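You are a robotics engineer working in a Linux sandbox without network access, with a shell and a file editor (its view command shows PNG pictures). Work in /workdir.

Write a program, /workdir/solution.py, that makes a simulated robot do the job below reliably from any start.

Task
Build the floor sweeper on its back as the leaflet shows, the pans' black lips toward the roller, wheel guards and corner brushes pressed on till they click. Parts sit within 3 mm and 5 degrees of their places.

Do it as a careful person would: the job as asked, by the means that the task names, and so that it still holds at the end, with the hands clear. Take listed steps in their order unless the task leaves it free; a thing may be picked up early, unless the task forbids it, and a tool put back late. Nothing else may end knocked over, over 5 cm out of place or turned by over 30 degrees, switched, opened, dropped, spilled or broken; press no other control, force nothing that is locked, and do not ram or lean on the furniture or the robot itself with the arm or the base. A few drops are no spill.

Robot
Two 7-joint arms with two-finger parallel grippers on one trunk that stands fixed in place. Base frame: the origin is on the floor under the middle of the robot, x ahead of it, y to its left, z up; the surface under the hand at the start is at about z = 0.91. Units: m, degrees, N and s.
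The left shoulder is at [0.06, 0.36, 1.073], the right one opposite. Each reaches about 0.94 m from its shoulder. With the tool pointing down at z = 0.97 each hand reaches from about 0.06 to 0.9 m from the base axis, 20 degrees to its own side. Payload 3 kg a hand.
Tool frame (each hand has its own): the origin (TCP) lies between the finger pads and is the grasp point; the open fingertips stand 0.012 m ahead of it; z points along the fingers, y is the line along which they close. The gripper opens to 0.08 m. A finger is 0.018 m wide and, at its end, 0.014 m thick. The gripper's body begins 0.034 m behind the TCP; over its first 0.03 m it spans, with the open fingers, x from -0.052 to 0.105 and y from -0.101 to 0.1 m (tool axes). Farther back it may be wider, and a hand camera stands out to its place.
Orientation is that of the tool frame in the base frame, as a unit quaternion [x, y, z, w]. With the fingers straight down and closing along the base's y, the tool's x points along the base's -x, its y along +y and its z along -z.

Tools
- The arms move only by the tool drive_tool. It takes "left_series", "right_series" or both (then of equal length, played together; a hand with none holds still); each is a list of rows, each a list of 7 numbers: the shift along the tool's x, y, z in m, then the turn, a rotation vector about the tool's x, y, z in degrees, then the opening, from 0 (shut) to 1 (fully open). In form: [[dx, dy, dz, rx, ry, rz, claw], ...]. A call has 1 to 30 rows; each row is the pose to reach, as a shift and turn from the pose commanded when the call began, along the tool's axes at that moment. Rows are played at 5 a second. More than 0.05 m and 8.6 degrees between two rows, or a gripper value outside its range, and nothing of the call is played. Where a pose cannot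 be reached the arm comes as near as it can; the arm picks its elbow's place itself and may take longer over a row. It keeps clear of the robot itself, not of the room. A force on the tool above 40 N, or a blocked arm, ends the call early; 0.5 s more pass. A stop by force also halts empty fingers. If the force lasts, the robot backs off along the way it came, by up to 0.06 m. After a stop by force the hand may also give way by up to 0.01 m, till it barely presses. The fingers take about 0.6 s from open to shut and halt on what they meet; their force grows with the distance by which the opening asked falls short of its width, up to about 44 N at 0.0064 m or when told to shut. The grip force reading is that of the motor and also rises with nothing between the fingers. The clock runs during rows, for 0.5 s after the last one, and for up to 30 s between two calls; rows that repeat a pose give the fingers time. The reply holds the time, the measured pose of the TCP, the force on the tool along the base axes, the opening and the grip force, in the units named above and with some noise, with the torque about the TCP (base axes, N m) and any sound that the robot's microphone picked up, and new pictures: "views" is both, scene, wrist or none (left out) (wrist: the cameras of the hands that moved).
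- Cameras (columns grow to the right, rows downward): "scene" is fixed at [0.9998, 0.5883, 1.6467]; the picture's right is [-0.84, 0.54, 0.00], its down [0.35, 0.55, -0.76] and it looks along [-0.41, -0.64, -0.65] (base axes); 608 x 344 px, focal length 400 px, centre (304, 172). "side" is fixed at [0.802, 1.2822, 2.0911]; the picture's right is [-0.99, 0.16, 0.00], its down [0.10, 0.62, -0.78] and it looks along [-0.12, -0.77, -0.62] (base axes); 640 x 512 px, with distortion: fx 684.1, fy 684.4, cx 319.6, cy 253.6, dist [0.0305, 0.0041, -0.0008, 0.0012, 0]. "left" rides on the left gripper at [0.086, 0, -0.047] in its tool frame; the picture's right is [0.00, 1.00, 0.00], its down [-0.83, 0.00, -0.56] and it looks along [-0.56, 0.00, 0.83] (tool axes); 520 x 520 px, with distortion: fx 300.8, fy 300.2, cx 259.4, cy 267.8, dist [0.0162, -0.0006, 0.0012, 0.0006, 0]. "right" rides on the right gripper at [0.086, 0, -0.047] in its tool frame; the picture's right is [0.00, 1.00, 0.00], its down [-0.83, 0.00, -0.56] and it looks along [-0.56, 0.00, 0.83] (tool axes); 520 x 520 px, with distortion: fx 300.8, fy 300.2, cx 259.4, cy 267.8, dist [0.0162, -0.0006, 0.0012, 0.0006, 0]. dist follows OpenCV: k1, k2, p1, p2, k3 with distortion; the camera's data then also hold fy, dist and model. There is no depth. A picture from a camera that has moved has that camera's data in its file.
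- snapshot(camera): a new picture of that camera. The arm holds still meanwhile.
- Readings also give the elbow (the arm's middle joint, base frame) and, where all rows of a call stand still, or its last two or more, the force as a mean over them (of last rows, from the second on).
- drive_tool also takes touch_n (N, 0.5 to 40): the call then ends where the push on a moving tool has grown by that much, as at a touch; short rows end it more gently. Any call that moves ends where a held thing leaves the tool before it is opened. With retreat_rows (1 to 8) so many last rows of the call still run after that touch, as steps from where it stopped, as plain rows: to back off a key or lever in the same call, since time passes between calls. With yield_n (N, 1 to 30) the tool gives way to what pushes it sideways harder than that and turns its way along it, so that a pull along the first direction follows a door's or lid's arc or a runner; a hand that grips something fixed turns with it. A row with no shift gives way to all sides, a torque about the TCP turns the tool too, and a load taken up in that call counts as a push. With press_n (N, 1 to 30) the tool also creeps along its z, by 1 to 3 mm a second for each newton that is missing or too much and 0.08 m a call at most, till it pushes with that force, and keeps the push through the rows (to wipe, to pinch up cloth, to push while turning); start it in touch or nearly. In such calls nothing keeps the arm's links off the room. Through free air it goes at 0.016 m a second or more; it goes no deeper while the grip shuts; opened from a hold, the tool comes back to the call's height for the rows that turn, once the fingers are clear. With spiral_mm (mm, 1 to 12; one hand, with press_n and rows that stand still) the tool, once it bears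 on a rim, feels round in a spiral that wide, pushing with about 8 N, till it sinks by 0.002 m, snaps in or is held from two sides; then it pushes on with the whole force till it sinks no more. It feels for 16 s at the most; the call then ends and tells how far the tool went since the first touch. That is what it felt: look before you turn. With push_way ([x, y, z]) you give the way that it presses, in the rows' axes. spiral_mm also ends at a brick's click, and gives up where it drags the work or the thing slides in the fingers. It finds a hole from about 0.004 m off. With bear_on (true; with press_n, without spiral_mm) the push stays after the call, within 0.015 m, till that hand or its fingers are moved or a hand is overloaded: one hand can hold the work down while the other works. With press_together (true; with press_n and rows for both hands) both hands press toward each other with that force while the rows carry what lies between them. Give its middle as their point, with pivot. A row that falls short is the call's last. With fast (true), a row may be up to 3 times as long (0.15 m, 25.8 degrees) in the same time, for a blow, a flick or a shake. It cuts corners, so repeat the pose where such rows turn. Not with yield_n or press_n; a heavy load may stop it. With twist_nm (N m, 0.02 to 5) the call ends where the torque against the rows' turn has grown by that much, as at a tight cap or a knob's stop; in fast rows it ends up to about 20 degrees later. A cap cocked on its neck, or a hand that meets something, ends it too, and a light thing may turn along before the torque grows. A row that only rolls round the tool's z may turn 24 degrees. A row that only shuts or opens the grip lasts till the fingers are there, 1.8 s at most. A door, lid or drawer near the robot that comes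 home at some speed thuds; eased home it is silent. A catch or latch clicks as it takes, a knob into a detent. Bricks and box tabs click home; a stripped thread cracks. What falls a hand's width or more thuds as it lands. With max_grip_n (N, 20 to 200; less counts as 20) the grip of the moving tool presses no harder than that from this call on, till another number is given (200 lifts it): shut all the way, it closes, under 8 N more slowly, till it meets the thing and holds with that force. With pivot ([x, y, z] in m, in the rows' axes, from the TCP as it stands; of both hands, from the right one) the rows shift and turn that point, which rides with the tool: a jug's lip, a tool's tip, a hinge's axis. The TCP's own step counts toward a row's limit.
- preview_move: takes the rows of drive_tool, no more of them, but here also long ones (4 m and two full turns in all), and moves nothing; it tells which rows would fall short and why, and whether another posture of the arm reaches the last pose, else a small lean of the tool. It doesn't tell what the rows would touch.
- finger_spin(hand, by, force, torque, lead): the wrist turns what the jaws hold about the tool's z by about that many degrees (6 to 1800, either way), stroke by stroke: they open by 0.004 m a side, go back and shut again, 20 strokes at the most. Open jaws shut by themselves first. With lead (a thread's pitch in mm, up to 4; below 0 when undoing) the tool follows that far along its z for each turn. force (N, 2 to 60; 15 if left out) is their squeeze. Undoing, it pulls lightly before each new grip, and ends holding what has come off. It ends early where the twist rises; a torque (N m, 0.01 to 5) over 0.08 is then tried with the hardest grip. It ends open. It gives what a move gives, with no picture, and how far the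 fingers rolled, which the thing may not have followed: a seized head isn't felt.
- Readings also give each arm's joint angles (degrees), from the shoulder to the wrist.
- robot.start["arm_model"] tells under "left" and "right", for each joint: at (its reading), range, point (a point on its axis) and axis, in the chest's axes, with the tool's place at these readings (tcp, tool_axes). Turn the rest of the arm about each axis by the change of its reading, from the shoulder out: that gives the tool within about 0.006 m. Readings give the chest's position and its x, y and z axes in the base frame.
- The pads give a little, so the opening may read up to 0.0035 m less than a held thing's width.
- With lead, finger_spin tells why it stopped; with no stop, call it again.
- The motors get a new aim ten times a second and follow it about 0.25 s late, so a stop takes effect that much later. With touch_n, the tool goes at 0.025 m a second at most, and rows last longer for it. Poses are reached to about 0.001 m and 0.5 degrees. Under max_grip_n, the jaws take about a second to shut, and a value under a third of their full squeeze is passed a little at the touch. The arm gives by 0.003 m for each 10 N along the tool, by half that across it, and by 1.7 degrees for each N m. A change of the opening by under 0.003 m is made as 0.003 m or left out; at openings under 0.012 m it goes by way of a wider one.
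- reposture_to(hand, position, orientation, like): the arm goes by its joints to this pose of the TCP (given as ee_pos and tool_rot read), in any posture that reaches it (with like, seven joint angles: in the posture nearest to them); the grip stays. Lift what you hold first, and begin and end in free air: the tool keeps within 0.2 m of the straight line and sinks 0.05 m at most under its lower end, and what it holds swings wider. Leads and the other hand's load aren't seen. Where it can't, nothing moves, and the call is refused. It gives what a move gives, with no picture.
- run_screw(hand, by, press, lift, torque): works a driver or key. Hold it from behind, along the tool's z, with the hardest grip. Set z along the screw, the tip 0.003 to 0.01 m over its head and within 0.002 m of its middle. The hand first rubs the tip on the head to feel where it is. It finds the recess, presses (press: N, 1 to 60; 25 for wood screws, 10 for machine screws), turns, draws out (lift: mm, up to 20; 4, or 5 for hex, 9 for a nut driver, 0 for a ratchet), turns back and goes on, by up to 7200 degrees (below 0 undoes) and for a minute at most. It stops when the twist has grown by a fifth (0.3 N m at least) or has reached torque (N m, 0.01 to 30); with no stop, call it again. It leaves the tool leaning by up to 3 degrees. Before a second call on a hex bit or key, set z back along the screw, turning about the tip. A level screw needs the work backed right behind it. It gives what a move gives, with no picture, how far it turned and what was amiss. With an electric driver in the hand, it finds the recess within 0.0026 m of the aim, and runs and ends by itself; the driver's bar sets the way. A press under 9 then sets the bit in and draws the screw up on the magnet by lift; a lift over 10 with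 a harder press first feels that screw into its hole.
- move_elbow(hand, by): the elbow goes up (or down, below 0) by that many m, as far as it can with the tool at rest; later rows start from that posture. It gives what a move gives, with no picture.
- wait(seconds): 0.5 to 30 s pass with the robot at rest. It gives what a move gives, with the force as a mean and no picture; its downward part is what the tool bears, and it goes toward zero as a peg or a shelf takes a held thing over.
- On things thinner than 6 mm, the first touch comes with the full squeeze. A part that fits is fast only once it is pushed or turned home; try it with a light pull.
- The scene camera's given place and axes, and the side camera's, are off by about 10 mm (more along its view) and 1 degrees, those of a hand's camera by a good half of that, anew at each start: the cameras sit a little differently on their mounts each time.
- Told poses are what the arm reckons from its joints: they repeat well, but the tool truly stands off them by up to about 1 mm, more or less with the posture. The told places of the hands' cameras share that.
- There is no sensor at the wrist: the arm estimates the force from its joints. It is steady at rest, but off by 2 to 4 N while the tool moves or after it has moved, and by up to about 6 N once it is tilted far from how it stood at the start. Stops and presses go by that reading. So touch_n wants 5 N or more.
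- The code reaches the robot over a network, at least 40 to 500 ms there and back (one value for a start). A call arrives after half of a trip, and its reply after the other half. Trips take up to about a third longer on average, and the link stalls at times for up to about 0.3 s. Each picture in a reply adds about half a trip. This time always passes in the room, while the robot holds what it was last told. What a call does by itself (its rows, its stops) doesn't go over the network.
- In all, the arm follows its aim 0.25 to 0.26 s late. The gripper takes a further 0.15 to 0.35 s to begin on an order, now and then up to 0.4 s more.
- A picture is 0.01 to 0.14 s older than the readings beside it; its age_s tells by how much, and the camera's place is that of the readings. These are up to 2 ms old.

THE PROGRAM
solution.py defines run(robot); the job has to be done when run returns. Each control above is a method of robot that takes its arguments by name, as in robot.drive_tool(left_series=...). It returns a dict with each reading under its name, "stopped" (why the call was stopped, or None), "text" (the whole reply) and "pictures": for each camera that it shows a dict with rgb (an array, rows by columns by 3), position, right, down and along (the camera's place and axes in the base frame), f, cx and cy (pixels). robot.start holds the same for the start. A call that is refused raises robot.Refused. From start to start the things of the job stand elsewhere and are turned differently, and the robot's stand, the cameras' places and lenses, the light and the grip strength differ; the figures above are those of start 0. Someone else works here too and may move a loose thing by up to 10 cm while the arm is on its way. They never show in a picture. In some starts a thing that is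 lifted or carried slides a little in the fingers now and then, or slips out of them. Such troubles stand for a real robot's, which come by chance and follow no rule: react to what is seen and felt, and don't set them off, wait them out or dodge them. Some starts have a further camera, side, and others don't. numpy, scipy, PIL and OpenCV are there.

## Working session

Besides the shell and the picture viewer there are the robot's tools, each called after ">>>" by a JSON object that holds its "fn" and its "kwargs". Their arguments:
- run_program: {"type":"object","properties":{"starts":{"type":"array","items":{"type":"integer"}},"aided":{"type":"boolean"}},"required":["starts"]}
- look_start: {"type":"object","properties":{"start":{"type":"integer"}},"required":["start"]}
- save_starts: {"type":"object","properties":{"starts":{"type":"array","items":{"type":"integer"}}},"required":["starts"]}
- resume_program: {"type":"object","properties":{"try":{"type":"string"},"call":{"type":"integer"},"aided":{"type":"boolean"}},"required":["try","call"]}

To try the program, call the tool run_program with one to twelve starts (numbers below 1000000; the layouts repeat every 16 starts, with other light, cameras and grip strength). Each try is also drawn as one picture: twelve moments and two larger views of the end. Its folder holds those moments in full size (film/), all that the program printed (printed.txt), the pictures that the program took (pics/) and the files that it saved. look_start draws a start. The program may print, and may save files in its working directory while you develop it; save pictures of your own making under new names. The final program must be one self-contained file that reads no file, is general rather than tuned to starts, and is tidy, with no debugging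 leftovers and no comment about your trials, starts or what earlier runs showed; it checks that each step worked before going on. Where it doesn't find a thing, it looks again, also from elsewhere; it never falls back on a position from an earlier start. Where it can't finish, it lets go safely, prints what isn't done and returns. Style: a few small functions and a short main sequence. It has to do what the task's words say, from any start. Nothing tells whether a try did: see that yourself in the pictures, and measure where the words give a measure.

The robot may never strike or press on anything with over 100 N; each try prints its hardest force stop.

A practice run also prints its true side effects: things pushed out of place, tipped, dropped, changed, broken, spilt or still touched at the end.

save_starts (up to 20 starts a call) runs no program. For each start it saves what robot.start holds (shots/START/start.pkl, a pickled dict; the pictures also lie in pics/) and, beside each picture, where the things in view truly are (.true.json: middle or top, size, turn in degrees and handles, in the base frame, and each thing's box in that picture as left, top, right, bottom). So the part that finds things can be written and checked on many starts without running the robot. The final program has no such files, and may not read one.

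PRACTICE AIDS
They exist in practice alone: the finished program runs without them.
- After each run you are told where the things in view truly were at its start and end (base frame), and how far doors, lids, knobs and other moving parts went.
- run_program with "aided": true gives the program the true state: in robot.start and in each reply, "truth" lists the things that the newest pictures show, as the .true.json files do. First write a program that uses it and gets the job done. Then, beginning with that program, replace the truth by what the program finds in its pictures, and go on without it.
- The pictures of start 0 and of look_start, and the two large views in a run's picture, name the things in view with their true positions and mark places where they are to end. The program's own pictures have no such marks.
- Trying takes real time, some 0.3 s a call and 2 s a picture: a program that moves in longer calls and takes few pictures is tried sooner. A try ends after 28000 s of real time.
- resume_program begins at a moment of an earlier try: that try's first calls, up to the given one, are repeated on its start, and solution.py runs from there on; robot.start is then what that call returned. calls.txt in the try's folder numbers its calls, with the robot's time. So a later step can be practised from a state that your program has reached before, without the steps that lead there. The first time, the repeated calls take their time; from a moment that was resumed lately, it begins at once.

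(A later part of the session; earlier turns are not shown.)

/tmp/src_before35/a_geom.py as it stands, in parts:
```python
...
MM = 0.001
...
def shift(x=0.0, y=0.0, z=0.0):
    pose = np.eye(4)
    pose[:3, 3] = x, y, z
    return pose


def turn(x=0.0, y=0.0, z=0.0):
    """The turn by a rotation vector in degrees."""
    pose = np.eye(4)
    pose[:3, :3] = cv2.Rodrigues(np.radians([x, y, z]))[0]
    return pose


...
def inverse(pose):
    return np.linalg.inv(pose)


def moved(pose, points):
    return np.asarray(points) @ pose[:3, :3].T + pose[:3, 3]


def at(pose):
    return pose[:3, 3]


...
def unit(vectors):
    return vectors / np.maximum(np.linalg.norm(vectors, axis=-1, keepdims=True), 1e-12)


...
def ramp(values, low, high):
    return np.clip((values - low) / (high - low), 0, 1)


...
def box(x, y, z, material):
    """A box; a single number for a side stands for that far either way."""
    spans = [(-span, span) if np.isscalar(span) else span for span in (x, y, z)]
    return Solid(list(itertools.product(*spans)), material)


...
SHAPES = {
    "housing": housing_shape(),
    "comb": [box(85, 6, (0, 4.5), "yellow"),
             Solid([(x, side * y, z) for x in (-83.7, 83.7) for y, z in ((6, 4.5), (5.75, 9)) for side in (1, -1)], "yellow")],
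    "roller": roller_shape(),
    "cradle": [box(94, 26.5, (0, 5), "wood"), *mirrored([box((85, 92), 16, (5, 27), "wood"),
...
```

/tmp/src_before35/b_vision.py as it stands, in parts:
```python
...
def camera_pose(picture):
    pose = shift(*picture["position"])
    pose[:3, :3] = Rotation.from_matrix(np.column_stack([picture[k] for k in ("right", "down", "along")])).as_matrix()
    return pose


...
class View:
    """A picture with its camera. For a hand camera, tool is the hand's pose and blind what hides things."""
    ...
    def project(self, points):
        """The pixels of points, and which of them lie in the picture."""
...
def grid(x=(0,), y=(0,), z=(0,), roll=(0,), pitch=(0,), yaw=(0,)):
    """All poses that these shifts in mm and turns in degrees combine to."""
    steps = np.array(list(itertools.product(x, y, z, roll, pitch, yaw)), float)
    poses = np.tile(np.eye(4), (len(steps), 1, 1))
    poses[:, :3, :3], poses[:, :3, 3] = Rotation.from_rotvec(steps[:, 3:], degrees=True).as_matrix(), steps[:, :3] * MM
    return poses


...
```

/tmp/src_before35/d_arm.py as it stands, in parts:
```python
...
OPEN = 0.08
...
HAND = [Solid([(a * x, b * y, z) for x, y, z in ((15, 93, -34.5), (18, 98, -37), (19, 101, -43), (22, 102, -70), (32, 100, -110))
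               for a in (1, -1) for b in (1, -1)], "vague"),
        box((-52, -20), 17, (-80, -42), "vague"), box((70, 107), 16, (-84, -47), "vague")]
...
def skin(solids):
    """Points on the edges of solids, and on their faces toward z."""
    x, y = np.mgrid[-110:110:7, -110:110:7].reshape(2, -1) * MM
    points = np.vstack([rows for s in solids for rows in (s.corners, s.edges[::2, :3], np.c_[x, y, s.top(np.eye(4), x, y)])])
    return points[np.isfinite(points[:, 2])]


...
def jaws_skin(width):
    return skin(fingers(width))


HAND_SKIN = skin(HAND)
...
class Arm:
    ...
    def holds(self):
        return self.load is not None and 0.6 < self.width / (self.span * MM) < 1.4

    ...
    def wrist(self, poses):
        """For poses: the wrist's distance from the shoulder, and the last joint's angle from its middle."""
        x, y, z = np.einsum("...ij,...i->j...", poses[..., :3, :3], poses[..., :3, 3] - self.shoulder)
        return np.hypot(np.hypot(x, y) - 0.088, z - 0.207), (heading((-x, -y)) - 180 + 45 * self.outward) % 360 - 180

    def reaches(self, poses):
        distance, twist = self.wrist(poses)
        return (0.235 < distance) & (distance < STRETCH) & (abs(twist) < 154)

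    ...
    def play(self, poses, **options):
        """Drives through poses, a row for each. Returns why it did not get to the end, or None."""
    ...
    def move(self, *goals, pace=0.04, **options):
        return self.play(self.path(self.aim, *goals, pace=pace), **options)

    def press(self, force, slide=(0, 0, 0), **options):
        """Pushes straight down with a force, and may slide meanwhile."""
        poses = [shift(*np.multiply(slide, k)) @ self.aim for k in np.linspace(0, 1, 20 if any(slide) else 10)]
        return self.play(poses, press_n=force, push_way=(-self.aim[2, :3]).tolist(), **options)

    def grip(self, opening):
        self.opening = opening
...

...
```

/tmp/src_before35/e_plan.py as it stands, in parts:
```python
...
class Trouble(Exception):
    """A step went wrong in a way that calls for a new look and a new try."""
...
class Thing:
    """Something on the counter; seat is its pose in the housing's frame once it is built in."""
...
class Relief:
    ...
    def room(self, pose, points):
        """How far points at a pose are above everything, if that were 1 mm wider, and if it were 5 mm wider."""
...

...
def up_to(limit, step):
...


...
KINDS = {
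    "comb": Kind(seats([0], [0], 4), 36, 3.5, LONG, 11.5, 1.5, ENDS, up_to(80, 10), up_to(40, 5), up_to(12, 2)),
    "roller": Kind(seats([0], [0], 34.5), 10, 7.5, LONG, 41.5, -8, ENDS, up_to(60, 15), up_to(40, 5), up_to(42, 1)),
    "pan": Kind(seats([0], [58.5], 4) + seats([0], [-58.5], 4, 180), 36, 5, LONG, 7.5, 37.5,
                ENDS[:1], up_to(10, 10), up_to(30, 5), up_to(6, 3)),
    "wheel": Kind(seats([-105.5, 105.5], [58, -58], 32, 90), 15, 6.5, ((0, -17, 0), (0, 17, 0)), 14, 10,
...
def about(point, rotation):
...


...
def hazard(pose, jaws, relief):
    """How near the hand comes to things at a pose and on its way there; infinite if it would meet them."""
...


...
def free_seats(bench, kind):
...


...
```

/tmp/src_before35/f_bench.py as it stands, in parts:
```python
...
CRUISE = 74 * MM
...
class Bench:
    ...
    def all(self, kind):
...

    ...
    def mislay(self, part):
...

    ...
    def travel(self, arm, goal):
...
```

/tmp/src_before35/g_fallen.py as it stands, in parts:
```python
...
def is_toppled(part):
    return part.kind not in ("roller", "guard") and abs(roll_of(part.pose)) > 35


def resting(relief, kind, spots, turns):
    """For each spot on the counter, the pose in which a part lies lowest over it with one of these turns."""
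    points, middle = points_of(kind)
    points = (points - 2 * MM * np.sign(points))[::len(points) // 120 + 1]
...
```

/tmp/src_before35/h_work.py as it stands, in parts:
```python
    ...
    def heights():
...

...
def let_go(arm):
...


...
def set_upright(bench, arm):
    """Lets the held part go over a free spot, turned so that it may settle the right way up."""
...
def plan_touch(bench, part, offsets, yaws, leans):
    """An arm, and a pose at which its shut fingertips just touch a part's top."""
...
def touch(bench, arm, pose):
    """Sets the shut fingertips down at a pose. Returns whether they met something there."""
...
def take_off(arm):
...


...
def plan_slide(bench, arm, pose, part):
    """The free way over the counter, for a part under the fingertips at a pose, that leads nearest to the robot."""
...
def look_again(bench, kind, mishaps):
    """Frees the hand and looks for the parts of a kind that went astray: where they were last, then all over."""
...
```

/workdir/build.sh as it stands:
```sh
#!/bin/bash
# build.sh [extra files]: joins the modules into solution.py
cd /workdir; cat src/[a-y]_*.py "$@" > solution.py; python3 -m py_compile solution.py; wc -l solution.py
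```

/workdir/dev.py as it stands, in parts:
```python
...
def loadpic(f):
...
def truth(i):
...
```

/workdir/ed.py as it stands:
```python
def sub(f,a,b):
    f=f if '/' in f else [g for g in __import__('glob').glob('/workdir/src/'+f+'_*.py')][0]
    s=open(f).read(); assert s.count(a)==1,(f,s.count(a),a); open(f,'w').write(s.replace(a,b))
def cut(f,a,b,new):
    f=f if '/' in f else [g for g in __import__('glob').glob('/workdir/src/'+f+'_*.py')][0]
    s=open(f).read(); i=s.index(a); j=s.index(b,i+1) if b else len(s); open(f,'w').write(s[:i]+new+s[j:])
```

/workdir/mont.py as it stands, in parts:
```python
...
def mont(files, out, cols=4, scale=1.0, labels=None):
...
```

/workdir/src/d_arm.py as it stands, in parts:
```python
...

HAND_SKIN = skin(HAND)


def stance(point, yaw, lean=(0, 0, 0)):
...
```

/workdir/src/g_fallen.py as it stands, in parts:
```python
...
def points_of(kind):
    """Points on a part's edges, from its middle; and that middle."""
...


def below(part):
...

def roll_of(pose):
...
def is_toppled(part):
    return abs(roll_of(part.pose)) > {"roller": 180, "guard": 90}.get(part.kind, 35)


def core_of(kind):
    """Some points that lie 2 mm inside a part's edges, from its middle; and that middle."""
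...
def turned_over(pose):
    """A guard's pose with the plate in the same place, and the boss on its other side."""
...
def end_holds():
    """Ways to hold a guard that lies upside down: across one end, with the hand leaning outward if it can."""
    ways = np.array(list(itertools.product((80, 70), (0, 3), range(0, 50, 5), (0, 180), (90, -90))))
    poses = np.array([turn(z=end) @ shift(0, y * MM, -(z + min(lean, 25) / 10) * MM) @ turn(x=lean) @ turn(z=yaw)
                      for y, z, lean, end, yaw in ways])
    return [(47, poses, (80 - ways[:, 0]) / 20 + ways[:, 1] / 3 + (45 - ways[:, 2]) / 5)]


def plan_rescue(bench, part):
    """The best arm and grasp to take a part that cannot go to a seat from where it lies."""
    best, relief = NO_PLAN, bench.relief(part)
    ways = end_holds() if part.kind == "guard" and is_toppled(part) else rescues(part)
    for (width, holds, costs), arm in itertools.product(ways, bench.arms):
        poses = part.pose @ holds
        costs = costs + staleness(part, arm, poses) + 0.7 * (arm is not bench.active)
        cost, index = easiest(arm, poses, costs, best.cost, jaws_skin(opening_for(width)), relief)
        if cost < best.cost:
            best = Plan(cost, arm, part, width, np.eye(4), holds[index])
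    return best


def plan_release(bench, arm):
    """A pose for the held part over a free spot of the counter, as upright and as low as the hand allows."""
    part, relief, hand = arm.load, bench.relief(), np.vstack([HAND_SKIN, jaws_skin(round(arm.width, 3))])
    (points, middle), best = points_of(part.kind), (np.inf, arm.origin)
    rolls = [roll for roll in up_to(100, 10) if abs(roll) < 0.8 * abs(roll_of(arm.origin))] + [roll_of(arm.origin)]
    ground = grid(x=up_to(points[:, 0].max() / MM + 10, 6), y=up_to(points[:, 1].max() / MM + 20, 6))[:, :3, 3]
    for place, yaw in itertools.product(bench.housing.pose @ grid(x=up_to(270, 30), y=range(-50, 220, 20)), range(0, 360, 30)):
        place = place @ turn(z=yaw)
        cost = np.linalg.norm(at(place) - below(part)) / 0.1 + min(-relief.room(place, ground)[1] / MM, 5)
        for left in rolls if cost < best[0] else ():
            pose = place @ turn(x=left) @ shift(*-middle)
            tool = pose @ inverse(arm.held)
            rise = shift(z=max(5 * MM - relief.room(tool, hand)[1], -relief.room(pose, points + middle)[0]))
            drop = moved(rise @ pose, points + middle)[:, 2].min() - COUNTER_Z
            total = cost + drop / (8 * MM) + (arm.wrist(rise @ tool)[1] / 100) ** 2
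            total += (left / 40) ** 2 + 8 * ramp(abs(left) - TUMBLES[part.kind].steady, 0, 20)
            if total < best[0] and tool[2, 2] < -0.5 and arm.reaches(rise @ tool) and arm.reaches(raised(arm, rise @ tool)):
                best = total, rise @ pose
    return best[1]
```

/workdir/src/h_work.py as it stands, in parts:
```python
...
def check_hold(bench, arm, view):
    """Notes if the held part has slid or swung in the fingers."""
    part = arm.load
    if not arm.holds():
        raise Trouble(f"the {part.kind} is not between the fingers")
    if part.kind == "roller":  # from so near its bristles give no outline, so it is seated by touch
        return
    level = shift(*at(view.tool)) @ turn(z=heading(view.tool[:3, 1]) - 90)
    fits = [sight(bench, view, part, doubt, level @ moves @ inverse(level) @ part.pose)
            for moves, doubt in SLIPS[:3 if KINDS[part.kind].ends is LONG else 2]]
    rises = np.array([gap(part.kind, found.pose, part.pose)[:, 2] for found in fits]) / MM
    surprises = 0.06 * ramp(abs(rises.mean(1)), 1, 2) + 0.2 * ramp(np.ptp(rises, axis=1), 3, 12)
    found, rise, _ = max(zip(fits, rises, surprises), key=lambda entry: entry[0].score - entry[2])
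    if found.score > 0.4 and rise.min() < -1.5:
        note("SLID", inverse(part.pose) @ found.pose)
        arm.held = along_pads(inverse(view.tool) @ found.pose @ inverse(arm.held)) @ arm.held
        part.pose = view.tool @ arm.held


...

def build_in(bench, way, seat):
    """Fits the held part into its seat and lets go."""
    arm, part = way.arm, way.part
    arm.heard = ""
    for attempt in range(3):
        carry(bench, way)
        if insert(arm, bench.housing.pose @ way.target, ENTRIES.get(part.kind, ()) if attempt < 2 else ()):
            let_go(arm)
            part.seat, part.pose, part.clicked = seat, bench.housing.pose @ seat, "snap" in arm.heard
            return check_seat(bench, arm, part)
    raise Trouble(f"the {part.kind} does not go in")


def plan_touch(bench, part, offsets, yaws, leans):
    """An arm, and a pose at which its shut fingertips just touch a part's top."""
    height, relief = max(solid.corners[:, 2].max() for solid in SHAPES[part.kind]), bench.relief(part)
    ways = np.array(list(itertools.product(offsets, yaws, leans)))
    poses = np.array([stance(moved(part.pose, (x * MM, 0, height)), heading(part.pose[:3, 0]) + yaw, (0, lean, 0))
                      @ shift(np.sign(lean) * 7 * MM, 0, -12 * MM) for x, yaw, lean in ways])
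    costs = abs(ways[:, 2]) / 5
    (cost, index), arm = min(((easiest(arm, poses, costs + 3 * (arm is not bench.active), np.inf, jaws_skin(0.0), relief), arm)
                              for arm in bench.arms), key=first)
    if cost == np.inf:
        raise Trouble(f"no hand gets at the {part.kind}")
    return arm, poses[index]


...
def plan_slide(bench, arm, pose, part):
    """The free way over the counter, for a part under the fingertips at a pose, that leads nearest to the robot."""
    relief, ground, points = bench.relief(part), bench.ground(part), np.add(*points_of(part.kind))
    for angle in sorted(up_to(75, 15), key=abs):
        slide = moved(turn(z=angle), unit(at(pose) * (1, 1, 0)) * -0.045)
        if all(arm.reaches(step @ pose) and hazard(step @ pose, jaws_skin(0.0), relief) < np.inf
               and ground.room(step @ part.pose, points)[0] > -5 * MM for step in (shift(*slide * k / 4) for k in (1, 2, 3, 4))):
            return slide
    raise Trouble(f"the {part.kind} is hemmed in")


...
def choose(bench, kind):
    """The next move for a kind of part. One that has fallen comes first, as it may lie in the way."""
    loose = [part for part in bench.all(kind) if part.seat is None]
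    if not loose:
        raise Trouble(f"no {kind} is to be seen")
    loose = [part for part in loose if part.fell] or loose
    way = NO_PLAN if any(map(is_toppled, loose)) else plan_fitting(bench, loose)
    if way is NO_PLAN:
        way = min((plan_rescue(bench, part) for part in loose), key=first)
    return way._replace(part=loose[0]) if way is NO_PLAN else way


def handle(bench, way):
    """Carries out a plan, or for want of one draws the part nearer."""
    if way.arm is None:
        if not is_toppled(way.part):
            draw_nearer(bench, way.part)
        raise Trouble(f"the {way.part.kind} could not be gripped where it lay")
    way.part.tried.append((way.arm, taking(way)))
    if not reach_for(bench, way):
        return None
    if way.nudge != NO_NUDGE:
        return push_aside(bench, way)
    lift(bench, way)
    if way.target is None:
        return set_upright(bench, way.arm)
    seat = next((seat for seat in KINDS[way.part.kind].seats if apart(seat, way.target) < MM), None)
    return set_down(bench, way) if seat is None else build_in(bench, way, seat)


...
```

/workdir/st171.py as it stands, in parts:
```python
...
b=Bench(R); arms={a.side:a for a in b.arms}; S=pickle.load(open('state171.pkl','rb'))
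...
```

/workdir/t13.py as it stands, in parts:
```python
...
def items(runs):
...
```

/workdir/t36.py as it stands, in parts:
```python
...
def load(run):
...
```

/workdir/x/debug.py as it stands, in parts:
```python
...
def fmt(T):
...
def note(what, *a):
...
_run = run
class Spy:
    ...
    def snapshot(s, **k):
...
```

```bash
cd /workdir && cat > e36.py <<'E'
from ed import *
sub('g','range(0, 50, 5), (0, 180), (90, -90)','range(20, 50, 5), (0, 180), (90, -90)')
sub('g','-(z + min(lean, 25) / 10) * MM','-z * MM')
sub('g','(80, 70), (0, 3), range','(80, 70), (2.5, 5), range')
sub('g','with the hand leaning outward if it can','with the hand leaning outward')
sub('g','''def plan_release(bench, arm):''','''def places_for(bench, part):
    """Level poses on the counter, with costs for being far from a part and for not being free for it."""
    relief, (length, width, _) = bench.relief(), points_of(part.kind)[0].max(0) / MM
    ground = grid(x=up_to(length + 10, 6), y=up_to(width + 20, 6))[:, :3, 3]
    for place in bench.housing.pose @ grid(x=up_to(270, 30), y=range(-50, 220, 20), yaw=range(0, 360, 30)):
        yield np.linalg.norm(at(place) - below(part)) / 0.1 + min(-relief.room(place, ground)[1] / MM, 5), place


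def plan_release(bench, arm):''')
sub('g','''    ground = grid(x=up_to(points[:, 0].max() / MM + 10, 6), y=up_to(points[:, 1].max() / MM + 20, 6))[:, :3, 3]
    for place, yaw in itertools.product(bench.housing.pose @ grid(x=up_to(270, 30), y=range(-50, 220, 20)), range(0, 360, 30)):
        place = place @ turn(z=yaw)
        cost = np.linalg.norm(at(place) - below(part)) / 0.1 + min(-relief.room(place, ground)[1] / MM, 5)
''','''    for cost, place in places_for(bench, part):
''')
open('src/g_fallen.py','a').write('''

def laying_over(hold):
    """The tool's poses, seen from a guard's new place, that take it from standing on its far end to nearly lying.

    The guard pivots between the fingers all the way; the hand keeps its lean at first and then straightens up.
    """
    hold, lean = turn(z=180 * (hold[1, 3] < 0)) @ hold, np.degrees(np.arccos(hold[2, 2]))
    pivots = {tilt: 85 - tilt + (80 - lean) * ramp(60 - tilt, 0, 50) for tilt in np.linspace(85, 10, 22)}
    return np.array([about((0, -92 * MM, 0), turn(x=tilt)) @ about(at(hold), turn(x=pivot)) @ hold
                     for tilt, pivot in pivots.items()])


def plan_turning(bench, arm):
    """A free place to lay over the guard that a hand holds upside down, and the tool's poses that do so."""
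    relief, arc, best = bench.relief(), laying_over(inverse(arm.held)), (np.inf, None)
    hand = np.vstack([HAND_SKIN, WRIST_SKIN, jaws_skin(round(arm.width, 3))])
    for cost, place in places_for(bench, arm.load):
        poses = place @ arc
        outward = poses[0, :3, 2] @ unit(at(poses[0]) - arm.shoulder)  # the wrist cannot bend far that way
        cost += (abs(arm.wrist(poses)[1]).max() / 100) ** 2 + 6 * ramp(outward, 0.3, 0.9)
        if (cost < best[0] and arm.reaches(poses).all() and arm.reaches(shift(z=CRUISE) @ poses[0])
                and min(relief.room(pose, hand)[1] for pose in poses) > 5 * MM):
            best = cost, place
    if best[1] is None:
        raise Trouble("there is no room to turn the guard over")
    return best[1], best[1] @ arc
''')
sub('d','''HAND_SKIN = skin(HAND)
''','''HAND_SKIN = skin(HAND)
WRIST_SKIN = skin([box(80, 80, (-280, -170), "vague")])
''')
sub('h','''def build_in(bench, way, seat):''','''def turn_over(bench, arm):
    """Stands the held guard on its far end and lays it down the other way up."""
    part, (place, poses) = arm.load, plan_turning(bench, arm)
    note("turning", inverse(bench.housing.pose) @ place, inverse(arm.held))
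    bench.travel(arm, shift(z=0.012) @ poses[0])
    if not arm.move(shift(z=-0.012) @ poses[0], pace=0.002, touch_n=6):
        raise Trouble("the guard's end does not meet the counter")
    note("stood", inverse(poses[0]) @ arm.pose, arm.reply[arm.side + "_contact_force"], arm.reply[arm.side + "_joint angles"])
    stopped = arm.play(list(shift(z=at(arm.aim)[2] - at(poses[0])[2]) @ poses), max_grip_n=20)
    note("laid", stopped, inverse(poses[-1]) @ arm.pose, arm.reply[arm.side + "_contact_force"], arm.width)
    part.pose = place
    let_go(arm)
    arm.move(arm.aim, max_grip_n=200)
    raise Trouble("the guard had to be turned over")


def build_in(bench, way, seat):''')
sub('h','''        return set_upright(bench, way.arm)
''','''        return turn_over(bench, way.arm) if is_upside_down(way.part) else set_upright(bench, way.arm)
''')
sub('g','''    return abs(roll_of(part.pose)) > {"roller": 180, "guard": 90}.get(part.kind, 35)
''','''    return part.kind not in ("roller", "guard") and abs(roll_of(part.pose)) > 35


def is_overturned_guard(part):
    return part.kind == "guard" and part.pose[2, 2] < 0
''')
sub('g','part.kind == "guard" and is_toppled(part) else','is_overturned_guard(part) else')
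sub('h','is_upside_down(way.part)','is_overturned_guard(way.part)')
sub('h','''NO_PLAN if any(map(is_toppled, loose)) else''','''NO_PLAN if any(is_toppled(part) or is_overturned_guard(part) for part in loose) else''')
E
python3 e36.py && cat > t63.py <<'E'
from st171 import *
H=b.housing.pose; guard.pose=pickle.load(open('/tmp/g171.pkl','rb')); guard.fell=True
for pose in (guard.pose,H@shift(.185,0,.014)@turn(x=180),H@shift(.2,.02,.014)@turn(x=180),H@shift(.23,0,.014)@turn(x=180)):
    guard.pose=pose; w=plan_rescue(b,guard); a=w.arm; a.load=guard; a.held=inverse(w.grasp); a.width=0.046
    t=time.time(); place,poses=plan_turning(b,a)
    print(a.side,np.degrees(np.arccos(w.grasp[2,2])).round(),fmt(inverse(H)@place),'%.1fs'%(time.time()-t),'lean',np.degrees(np.arccos(-poses[[0,8,-1],2,2])).round(),'z',((poses[[0,8,-1],2,3]-.91)*1000).round(),a.wrist(poses[[0,-1]]),poses[0,:3,2]@unit(at(poses[0])-a.shoulder))
    a.load=None
E
python3 t63.py
cat > x/res171.py <<'E'


def survey(bench):
    S = pickle.load(open("/workdir/state171.pkl", "rb"))
    for a in bench.arms: a.mount = a.told_mount @ S["mounts"][a.side]
    bench.things = [Thing(*t) for t in S["things"]]; bench.housing = bench.things[0]; bench.active = bench.arms[0]
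    guard = [g for g in bench.all("guard") if g.seat is None][0]; guard.lifted = True
    bench.mislay(guard)
    look_again(bench, "guard", 1)
def unfinished(bench):
    return ["guard"] if free_seats(bench, "guard") or not all(p.clicked for p in bench.all("guard")) else []
def run(robot):
    s = Spy(robot); s.start = dict(robot.start)
    s.start["pictures"] = {c: robot.snapshot(camera=c)["pictures"][c] for c in ("left", "right")}
    if "arm_model" not in s.start: s.start["arm_model"] = pickle.load(open("/workdir/shots/1/start.pkl", "rb"))["arm_model"]
    _run(s)
E
./build.sh x/debug.py x/res171.py
```

```text
left 35.0 [240.0 -50.0 -0.0 | 0.00 0.00 -0.00] 1.6s lean [60. 57. 15.] z [171. 140.  25.] (array([0.6381811, 0.6007656]), array([-116.31532604, -128.07442507])) -0.8632397985491675
left 25.0 [210.0 -30.0 -0.0 | 0.00 0.00 -30.00] 1.1s lean [70. 66. 15.] z [171. 142.  27.] (array([0.64953069, 0.6074291 ]), array([-14.57080699,  23.27483246])) -0.8288219552586141
right 45.0 [180.0 10.0 -0.0 | 0.00 0.00 -0.00] 2.1s lean [50. 48. 15.] z [171. 142.  27.] (array([0.51180855, 0.51011129]), array([48.55646101, 69.44027942])) -0.09549481152822299
left 25.0 [210.0 -30.0 -0.0 | 0.00 0.00 -30.00] 1.3s lean [70. 66. 15.] z [171. 142.  27.] (array([0.64953069, 0.6074291 ]), array([-14.57080699,  23.27483246])) -0.8288219552586141
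2036 solution.py
```

>>> {"fn": "resume_program", "kwargs": {"try": "035_start171", "call": 227, "aided": true}}

```text
start 171: the program ran to its end; ended at 757 s after 60 calls; force stops 0; side effects: none; picture: runs/036_start171/film.png
truly, at the start (base frame, m): red sweeper housing middle [0.613, 0.096, 0.934], turned -131.0 degrees; yellow comb middle [0.831, 0.239, 0.914], turned -126.0 degrees; brush roller middle [0.874, 0.182, 0.94], turned -137.0 degrees; grey dust pan middle [0.75, 0.353, 0.934], turned -135.0 degrees; grey dust pan middle [0.782, 0.281, 0.934], turned -135.0 degrees; sweeper wheel middle [0.3, -0.062, 0.942], turned -134.0 degrees; sweeper wheel middle [0.355, -0.115, 0.942], turned -134.0 degrees; sweeper wheel middle [0.409, -0.168, 0.942], turned -134.0 degrees; sweeper wheel middle [0.464, -0.221, 0.942], turned -134.0 degrees; black wheel guard middle [0.49, -0.038, 0.917], turned -134.0 degrees; black wheel guard middle [0.421, -0.071, 0.917], turned -133.0 degrees; corner brush middle [0.76, -0.007, 0.922], turned 1.0 degrees; corner brush middle [0.518, -0.166, 0.922], turned 52.0 degrees; corner brush middle [0.716, -0.057, 0.922], turned 26.0 degrees; corner brush middle [0.577, -0.196, 0.922], turned 138.0 degrees; wheel rack middle [0.383, -0.142, 0.928], turned -134.0 degrees
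truly, at the end (base frame, m): red sweeper housing middle [0.617, 0.096, 0.934], turned -131.0 degrees; yellow comb middle [0.617, 0.096, 0.918], turned -131.0 degrees; brush roller middle [0.618, 0.096, 0.945], turned -131.0 degrees; grey dust pan middle [0.573, 0.135, 0.938], turned 49.0 degrees; grey dust pan middle [0.661, 0.058, 0.938], turned -131.0 degrees; sweeper wheel middle [0.643, 0.214, 0.942], turned -131.0 degrees; sweeper wheel middle [0.504, 0.055, 0.942], turned -130.0 degrees; sweeper wheel middle [0.73, 0.138, 0.942], turned -131.0 degrees; sweeper wheel middle [0.592, -0.021, 0.942], turned -131.0 degrees; black wheel guard middle [0.547, 0.016, 0.957], turned 49.0 degrees; black wheel guard middle [0.686, 0.175, 0.957], turned -131.0 degrees; corner brush middle [0.76, -0.007, 0.922], turned 1.0 degrees; corner brush middle [0.518, -0.166, 0.922], turned 52.0 degrees; corner brush middle [0.716, -0.057, 0.922], turned 26.0 degrees; corner brush middle [0.577, -0.196, 0.922], turned 138.0 degrees
truly, parts that move: top sink unit drawer slides from 0 (shut) to 475 (open) mm: 0 at the start, 0 to 0 on the way, 0 at the end
looking again: the guard had to be turned over
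the sweeper is built
```

```bash
cd /workdir && grep -v "^views" runs/036_start171/log.txt | cut -c1-260; cd runs/036_start171; ls film; python3 ../../mont.py /tmp/m.png 4 0.6 film/*.png
```

```text
   k0 find housing 0.93 [-0.1 0.0 0.0 | 0.03 0.09 0.01] T[ 2  0 -1]
   k1 find housing 0.95 [-4.1 0.1 0.0 | 0.04 0.12 0.01] T[ 2  0 -1]
review rack 0.9901 [-0.5 3.5 -0.2 | 0.01 -0.08 0.37]
review cradle 0.6612 [1.0 -0.8 0.0 | 0.03 0.08 0.59]
review brush 0.9044 [0.1 -0.9 0.0 | -0.00 -0.02 0.00]
review brush 0.8783 [0.4 -0.8 0.0 | -0.00 -0.01 -6.00]
review brush 0.742 [4.6 -7.0 -0.0 | -0.00 0.01 0.00]
review brush 0.8683 [-0.5 -2.5 0.0 | 0.01 0.00 -0.00]
fallen guard [2, 3, 4, 5] round (184, -7, 1) 0.76(181, 4, 7) r-179 0.76(181, 4, 7) r-179 0.76(181, 4, 7) r-179 0.55(181, 4, 7) r-179 T [((182, 4, 8), 180)]
plan guard left 6.1023 47 [0.0 0.0 0.0 | 0.00 0.00 0.00] [0.0 80.0 -5.0 | 27.41 27.41 -86.94] None Nudge(skew=0, rake=0)
   k11 locate guard 0.78 [0.1 0.3 -0.5 | -0.08 -0.01 0.07] T[1 0 0]
reached [0.0 -0.1 0.2 | -0.05 -0.15 0.17] False
gripped guard 0.0462 29.1 [0.2 0.3 0.2 | -0.12 -0.10 -0.35]
   k12 hold guard 0.85 [1.5 0.8 0.4 | 0.11 0.01 0.32] T[1 0 0]
   k13 hold guard 0.90 [1.6 0.6 0.8 | 0.03 0.07 0.35] T[1 1 0]
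turning [240.0 -50.0 0.0 | -0.00 -0.00 0.00] [0.0 79.7 -4.9 | 27.33 27.33 -86.95]
stood [-0.8 -0.0 -0.5 | -0.03 0.16 -0.12] [1.4, 0.5, 4.0] [36.6, 28.6, 13.1, 82.0, 4.3, 129.3, -167.8]
laid None [-0.8 0.8 -0.4 | 0.06 -0.27 0.14] [0.4, -0.1, 0.3] 0.0465
TROUBLE the guard had to be turned over [240.4 41.2 78.4 | 119.37 119.07 -15.95] 0.0535
   k14 find housing 0.93 [0.1 -0.1 0.1 | -0.04 -0.06 -0.00] T[ 2  0 -1]
   k15 find housing 0.93 [0.1 -0.1 0.1 | -0.04 -0.06 -0.00] T[ 2  0 -1]
review rack 0.9928 [0.0 -0.2 -0.2 | -0.04 0.08 -0.26]
review brush 0.8735 [0.6 -1.3 0.0 | -0.01 -0.00 6.00]
review brush 0.8647 [-0.2 -0.2 0.0 | -0.01 -0.01 6.00]
review brush 0.8561 [-0.7 -1.1 0.0 | -0.00 -0.02 0.00]
review brush 0.9073 [-1.0 -0.9 0.0 | -0.00 -0.00 0.00]
fallen guard [16, 17, 18, 19] round (240, -50, 0) 0.90(240, -63, -3) r-179 0.90(240, -63, -3) r-179 0.90(240, -63, 7) r0 0.90(240, -63, -3) r-179 T [((241, -64, 7), 0)]
plan guard left 0.911 32.5 [0.0 0.0 0.0 | 0.00 0.00 0.00] [0.0 0.0 19.0 | 0.00 180.00 0.00] [105.5 0.0 40.0 | 0.00 0.00 0.00] Nudge(skew=0, rake=0)
   k25 locate guard 1.00 [0.1 -0.0 0.3 | -0.01 -0.19 0.01] T[ 1 -1  0]
reached [-0.3 -0.4 -0.4 | -0.01 0.20 0.13] False
gripped guard 0.0317 29.1 [-0.3 -0.3 -0.5 | 0.39 -0.12 0.13]
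   k26 hold guard 0.75 [1.2 1.6 0.4 | 0.09 -0.08 -0.14] T[ 0 -1  0]
   k27 hold guard 0.71 [0.6 1.2 1.1 | 0.09 0.02 -0.13] T[ 1 -1 -1]
   k28 hold guard 0.69 [1.5 1.7 0.3 | 0.07 -0.01 -0.22] T[ 0 -2  0]
   k29 hold guard 0.73 [1.3 1.7 0.5 | 0.13 -0.08 -0.13] T[ 0 -2  0]
   k30 foll housing 0.55 [-0.6 -0.4 0.1 | -0.01 -0.06 -0.08] T[ 2  0 -1]
down [0.3 -0.3 7.9 | 0.23 -0.15 -0.11] [0.3, -0.2, -0.8] [-0.16, 0.01, 0.0]
      SPIRAL ['the left tool went since the first touch: [0.0004, -0.0003, -0.0002]']
spiral [0.2 0.7 1.4 | 0.06 0.30 0.25] 0.0317
   k31 foll housing 0.74 [0.1 1.0 -0.0 | 0.02 0.03 -0.13] T[ 2  0 -1]
   k32 judge guard 0.75 [0.6 0.3 1.7 | 0.05 0.34 0.51] T[ 0 -1 -1]
seat guard 0.75 True
top left [548.3 17.2 976.0 | 138.73 114.70 -0.00] [-0.0 -0.3 -1.9 | 0.09 0.07 0.29] True
      HEARD snap
pressed 22 [-0.4 0.1 -0.7 | -0.16 0.02 0.29] [-1.1, 2.9, 22.2]
short [0.4 -0.6 12.3 | 0.12 0.18 0.07]
00_0s.png
01_33s.png
02_67s.png
03_94s.png
04_125s.png
05_199s.png
06_241s.png
07_306s.png
08_380s.png
09_476s.png
10_609s.png
11_757s.png
```

View /tmp/m.png

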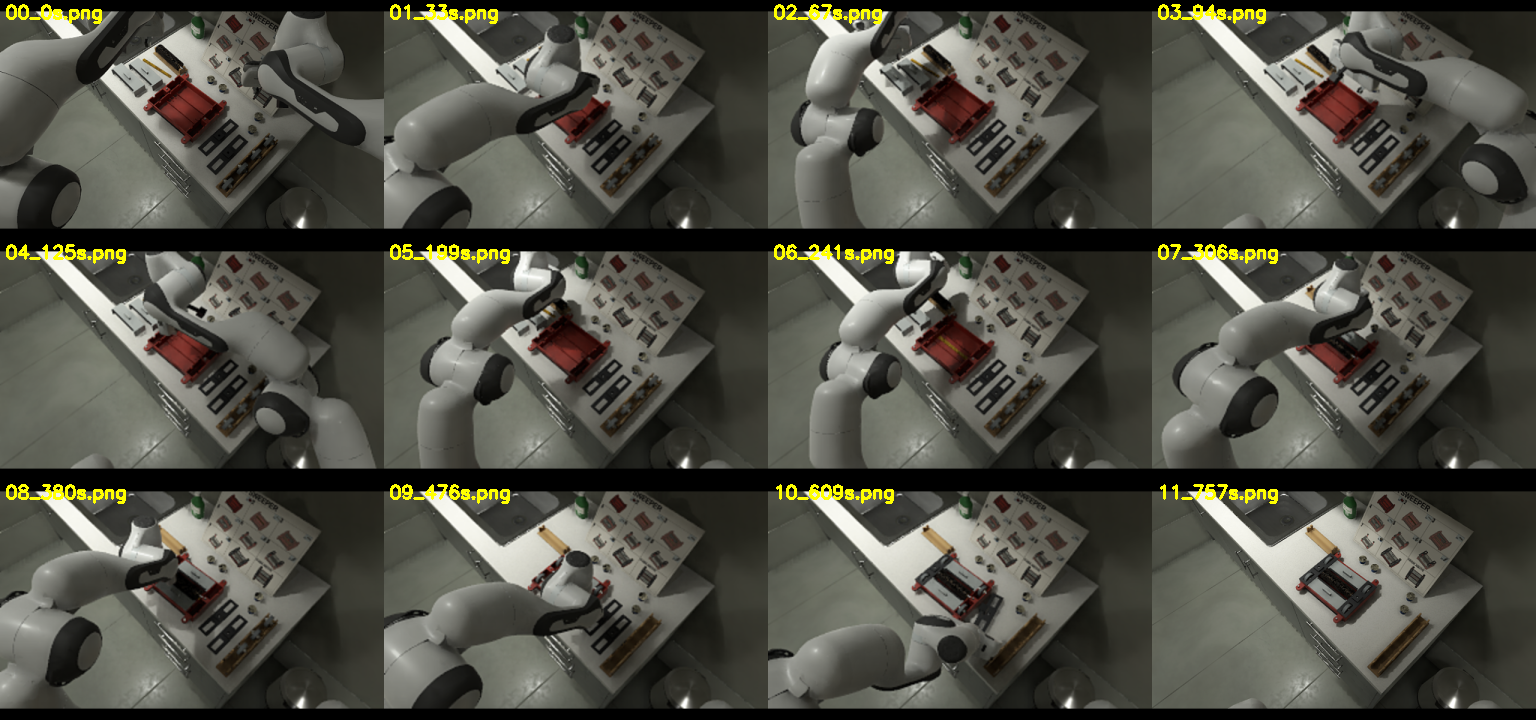

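```bash
cd /workdir && cat > e37.py <<'E'
from ed import *
sub('h','''    height, relief = max(solid.corners[:, 2].max() for solid in SHAPES[part.kind]), bench.relief(part)
''','''    heights, relief = np.add(*points_of(part.kind))[:, 2], bench.relief(part)
    height = heights.max() if part.pose[2, 2] > 0 else heights.min()
''')
sub('h','''        if all(arm.reaches(step @ pose) and hazard(step @ pose, jaws_skin(0.0), relief) < np.inf
               and ground.room(step @ part.pose, points)[0] > -5 * MM for step in (shift(*slide * k / 4) for k in (1, 2, 3, 4))):
            return slide
''','''        steps, near_edge = [shift(*slide * k / 4) for k in (1, 2, 3, 4)], moved(inverse(bench.housing.pose), below(part) + slide)[1] < -0.1
        if not near_edge and all(arm.reaches(step @ pose) and hazard(step @ pose, jaws_skin(0.0), relief) < np.inf
                                 and ground.room(step @ part.pose, points)[0] > -2 * MM for step in steps):
            return slide
''')
sub('h','''bench.ground(part), np.add(*points_of(part.kind))
''','''bench.ground(part), np.add(*core_of(part.kind))
''')
sub('h','''    if not arm.holds():
        raise Trouble(f"the fingers missed the {part.kind}")
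''','''    if not arm.holds():
        if part.kind == "guard" and part.fell:  # its boss may be underneath
            arm.held = turned_over(arm.held)
        raise Trouble(f"the fingers missed the {part.kind}")
''')
E
python3 e37.py && cat > t64.py <<'E'
from st171 import *
H=b.housing.pose; guard.fell=True
for a in b.arms: a.width=0.0
other=[g for g in b.all('guard') if g is not guard][0]
for x,y,yaw in ((150,0,0),(152,20,0),(152,-20,0),(160,0,5),(165,0,0),(-152,0,0),(-160,-20,0),(-165,10,0),(-190,-20,0)):
    guard.pose=H@shift(x*MM,y*MM,14*MM)@turn(z=yaw)@turn(x=180); out=[]
    for k in range(4):
        w=plan_rescue(b,guard)
        if w.arm:
            a=w.arm; a.load=guard; a.held=inverse(w.grasp); a.width=0.046
            try: out.append('%s lean %.0f -> %s'%(a.side,np.degrees(np.arccos(w.grasp[2,2])),fmt(inverse(H)@plan_turning(b,a)[0])))
            except Trouble as t: out.append(str(t))
            a.load=None; break
        try:
            arm,pose=plan_touch(b,guard,KINDS['guard'].offsets,range(0,360,10),up_to(55,5)); s=plan_slide(b,arm,pose,guard)
        except Trouble as t: out.append(str(t)); break
        guard.pose=shift(*s)@guard.pose; out.append('slide %s'%(s@H[:3,:3]*1000).round()[:2])
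    print(x,y,yaw,out)
E
python3 t64.py
```

```text
150 0 0 ['slide [ 28. -35.]', 'right lean 45 -> [180.0 -10.0 0.0 | 0.00 0.00 -0.00]']
152 20 0 ['slide [ 27. -36.]', 'right lean 45 -> [180.0 -10.0 0.0 | 0.00 0.00 -0.00]']
152 -20 0 ['slide [ 29. -34.]', 'right lean 45 -> [180.0 -10.0 0.0 | 0.00 0.00 -0.00]']
160 0 5 ['slide [ 28. -35.]', 'left lean 45 -> [180.0 -10.0 0.0 | 0.00 0.00 -0.00]']
165 0 0 ['slide [ 27. -36.]', 'left lean 45 -> [210.0 -10.0 -0.0 | 0.00 0.00 -0.00]']
-152 0 0 ['slide [ -2. -45.]', 'slide [  0. -45.]', 'left lean 25 -> [-270.0 -50.0 0.0 | 0.00 0.00 -60.00]']
-160 -20 0 ['slide [ -1. -45.]', 'left lean 25 -> [-270.0 -50.0 0.0 | 0.00 0.00 -60.00]']
-165 10 0 ['slide [  9. -44.]', 'slide [ -0. -45.]', 'left lean 25 -> [-270.0 -50.0 0.0 | 0.00 0.00 -60.00]']
-190 -20 0 ['left lean 30 -> [-270.0 -50.0 0.0 | 0.00 0.00 -30.00]']
```

```bash
cd /workdir && cat > t65.py <<'E'
from dev import *
ims=[]
for i in (11,12,6,3):
    p=loadpic(f'shots/{i}/pics/000_scene.png'); v=View(p,camera_pose(p)); H=truth(i)['housing'][0]
    H=H if H[:2,1]@at(H)[:2]>0 else H@turn(z=180)
    im=cv2.resize(p['rgb'][...,::-1],None,fx=1.5,fy=1.5).copy()
    for (a,b),c in ((((-360,-145),(360,-145)),(0,255,0)),(((-360,-145),(-360,300)),(0,255,255)),(((360,-145),(360,300)),(255,255,0)),(((-300,-145),(-300,300)),(255,0,255))):
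        q=v.project(moved(H,np.array([(*a,0),(*b,0)])*MM))[0]*1.5; cv2.line(im,tuple(q[0].astype(int).tolist()),tuple(q[1].astype(int).tolist()),c,1)
    ims.append(im)
mont(ims,'/tmp/m.png',2,0.85)
E
python3 t65.py
```

```text
(no output)
```

View /tmp/m.png

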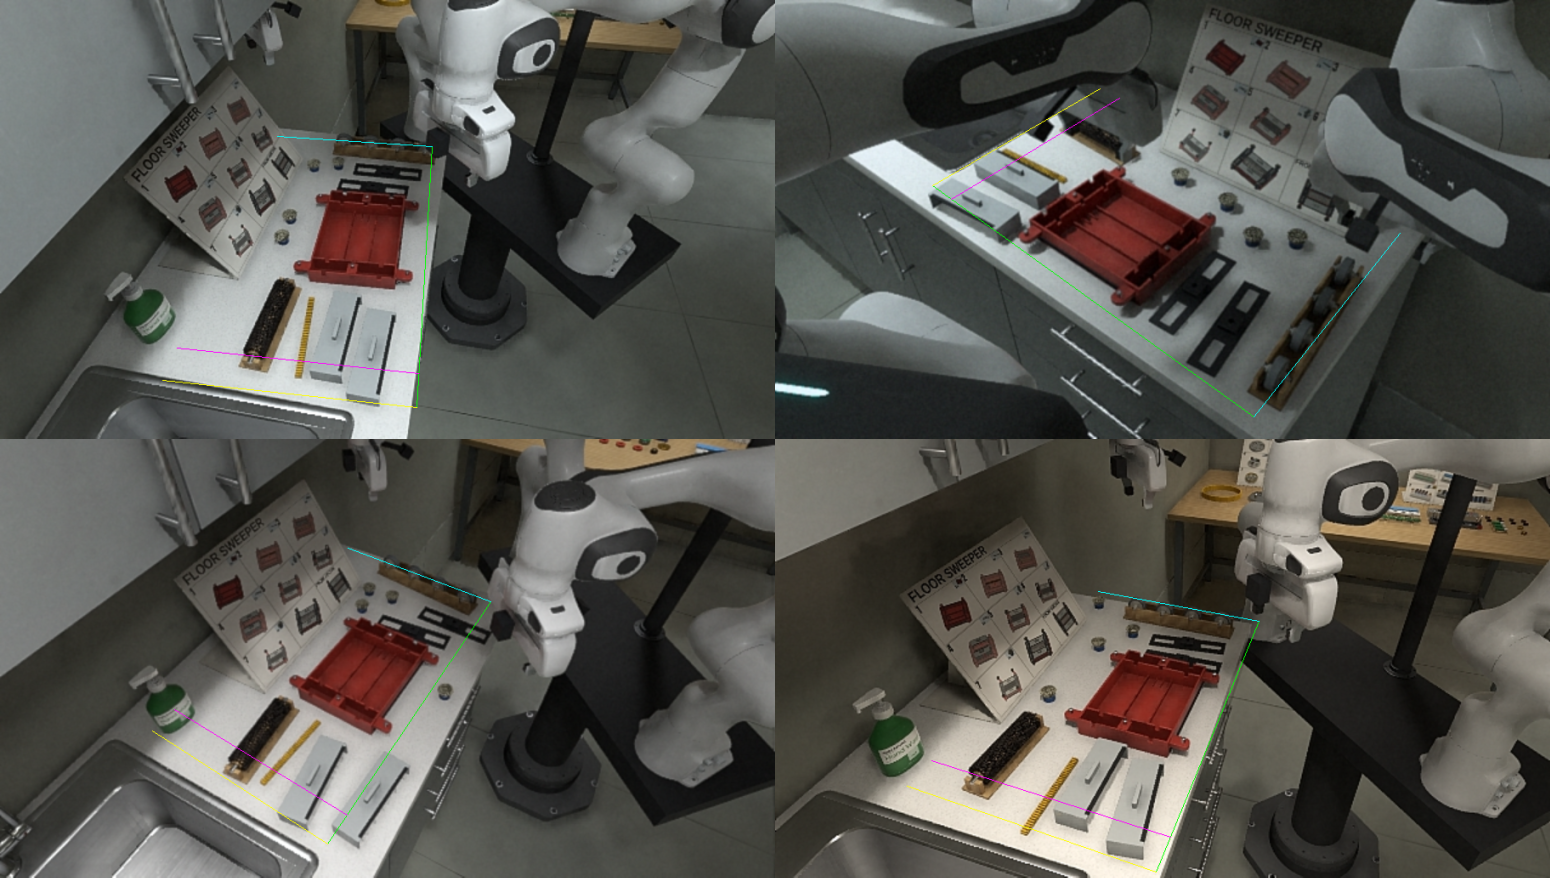

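```bash
cd /workdir && cat > e38.py <<'E'
from ed import *
sub('g','''def places_for(bench, part):
    """Level poses on the counter, with costs for being far from a part and for not being free for it."""''','''def places_for(bench, part, margin=0):
    """Level poses on the counter, some mm in from its edges, with costs for being far from a part and not free for it."""''')
sub('g','grid(x=up_to(270, 30), y=range(-50, 220, 20), yaw','grid(x=up_to(270 - margin, 30), y=range(margin - 50, 220, 20), yaw')
sub('g','places_for(bench, arm.load):','places_for(bench, arm.load, 30):')
sub('h','''        steps, near_edge = [shift(*slide * k / 4) for k in (1, 2, 3, 4)], moved(inverse(bench.housing.pose), below(part) + slide)[1] < -0.1
''','''        steps = [shift(*slide * k / 4) for k in (1, 2, 3, 4)]
        near_edge = moved(inverse(bench.housing.pose), below(part) + slide)[1] < -0.1
''')
E
python3 e38.py && python3 t64.py && python3 t63.py
cat > x/res171b.py <<'E'
_survey171 = survey
def survey(bench):
    _survey171(bench)
    guard = [g for g in bench.all("guard") if g.seat is None][0]
    arm, pose = plan_touch(bench, guard, [0], range(0, 360, 10), [0])
    touch(bench, arm, pose); slide = bench.housing.pose[:3, :3] @ (-0.026, 0, 0)
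    arm.press(6, slide); take_off(arm); guard.pose = shift(*slide) @ guard.pose
    bench.mislay(guard); arm.grip(OPEN); look_again(bench, "guard", 1)
E
./build.sh x/debug.py x/res171.py x/res171b.py
```

```text
150 0 0 ['slide [ 28. -35.]', 'right lean 45 -> [180.0 -20.0 0.0 | 0.00 0.00 -0.00]']
152 20 0 ['slide [ 27. -36.]', 'right lean 45 -> [180.0 0.0 -0.0 | 0.00 0.00 -0.00]']
152 -20 0 ['slide [ 29. -34.]', 'right lean 45 -> [180.0 -20.0 0.0 | 0.00 0.00 -0.00]']
160 0 5 ['slide [ 28. -35.]', 'left lean 45 -> [180.0 -20.0 0.0 | 0.00 0.00 -0.00]']
165 0 0 ['slide [ 27. -36.]', 'left lean 45 -> [180.0 -20.0 0.0 | 0.00 0.00 -0.00]']
-152 0 0 ['slide [ -2. -45.]', 'slide [  0. -45.]', 'left lean 25 -> [-240.0 -20.0 0.0 | 0.00 -0.00 150.00]']
-160 -20 0 ['slide [ -1. -45.]', 'left lean 25 -> [-240.0 -20.0 0.0 | 0.00 -0.00 150.00]']
-165 10 0 ['slide [  9. -44.]', 'slide [ -0. -45.]', 'left lean 25 -> [-240.0 -20.0 0.0 | 0.00 -0.00 150.00]']
-190 -20 0 ['left lean 30 -> [-150.0 -20.0 -0.0 | -0.00 0.00 90.00]']
left 35.0 [-240.0 -20.0 0.0 | 0.00 -0.00 150.00] 1.0s lean [60. 57. 15.] z [171. 141.  25.] (array([0.58544466, 0.57121927]), array([-28.27918833, -29.68297717])) 0.42767523493940274
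left 25.0 [180.0 0.0 -0.0 | 0.00 0.00 -60.00] 1.3s lean [70. 66. 15.] z [171. 142.  27.] (array([0.60495022, 0.59078908]), array([-36.77288672,  -5.86258162])) -0.40448196574154194
right 45.0 [180.0 20.0 -0.0 | 0.00 0.00 -0.00] 1.5s lean [50. 48. 15.] z [171. 142.  27.] (array([0.51608555, 0.51470255]), array([49.24931459, 70.30125079])) -0.10962817457740041
left 25.0 [210.0 0.0 0.0 | 0.00 0.00 -60.00] 1.0s lean [70. 66. 15.] z [171. 142.  27.] (array([0.6135997 , 0.59744757]), array([-35.51192044,  -3.33631166])) -0.4496055837895368
2049 solution.py
```

>>> {"fn": "resume_program", "kwargs": {"try": "035_start171", "call": 227, "aided": true}}

```text
start 171: the program ran to its end; ended at 896 s after 92 calls; force stops 0; side effects: none; picture: runs/037_start171/film.png
truly, at the start (base frame, m): red sweeper housing middle [0.613, 0.096, 0.934], turned -131.0 degrees; yellow comb middle [0.831, 0.239, 0.914], turned -126.0 degrees; brush roller middle [0.874, 0.182, 0.94], turned -137.0 degrees; grey dust pan middle [0.75, 0.353, 0.934], turned -135.0 degrees; grey dust pan middle [0.782, 0.281, 0.934], turned -135.0 degrees; sweeper wheel middle [0.3, -0.062, 0.942], turned -134.0 degrees; sweeper wheel middle [0.355, -0.115, 0.942], turned -134.0 degrees; sweeper wheel middle [0.409, -0.168, 0.942], turned -134.0 degrees; sweeper wheel middle [0.464, -0.221, 0.942], turned -134.0 degrees; black wheel guard middle [0.49, -0.038, 0.917], turned -134.0 degrees; black wheel guard middle [0.421, -0.071, 0.917], turned -133.0 degrees; corner brush middle [0.76, -0.007, 0.922], turned 1.0 degrees; corner brush middle [0.518, -0.166, 0.922], turned 52.0 degrees; corner brush middle [0.716, -0.057, 0.922], turned 26.0 degrees; corner brush middle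 [0.577, -0.196, 0.922], turned 138.0 degrees; wheel rack middle [0.383, -0.142, 0.928], turned -134.0 degrees
truly, at the end (base frame, m): red sweeper housing middle [0.617, 0.097, 0.934], turned -131.0 degrees; brush roller middle [0.617, 0.097, 0.945], turned -131.0 degrees; grey dust pan middle [0.573, 0.135, 0.938], turned 49.0 degrees; grey dust pan middle [0.661, 0.059, 0.938], turned -131.0 degrees; sweeper wheel middle [0.642, 0.215, 0.942], turned -131.0 degrees; sweeper wheel middle [0.504, 0.055, 0.942], turned -131.0 degrees; sweeper wheel middle [0.73, 0.139, 0.942], turned -130.0 degrees; sweeper wheel middle [0.592, -0.02, 0.942], turned -130.0 degrees; black wheel guard middle [0.548, 0.017, 0.957], turned 49.0 degrees; black wheel guard middle [0.685, 0.177, 0.957], turned -130.0 degrees; corner brush middle [0.76, -0.007, 0.922], turned 1.0 degrees; corner brush middle [0.518, -0.166, 0.922], turned 52.0 degrees; corner brush middle [0.716, -0.057, 0.922], turned 26.0 degrees; corner brush middle [0.577, -0.196, 0.922], turned 138.0 degrees
truly, parts that move: top sink unit drawer slides from 0 (shut) to 475 (open) mm: 0 at the start, 0 to 0 on the way, 0 at the end; soap dispenser pump slides from 0 (shut) to 13 (open) mm: -0 at the start, -0 to -0 on the way, -0 at the end
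looking again: the guard could not be gripped where it lay
looking again: the guard had to be turned over
the sweeper is built
```

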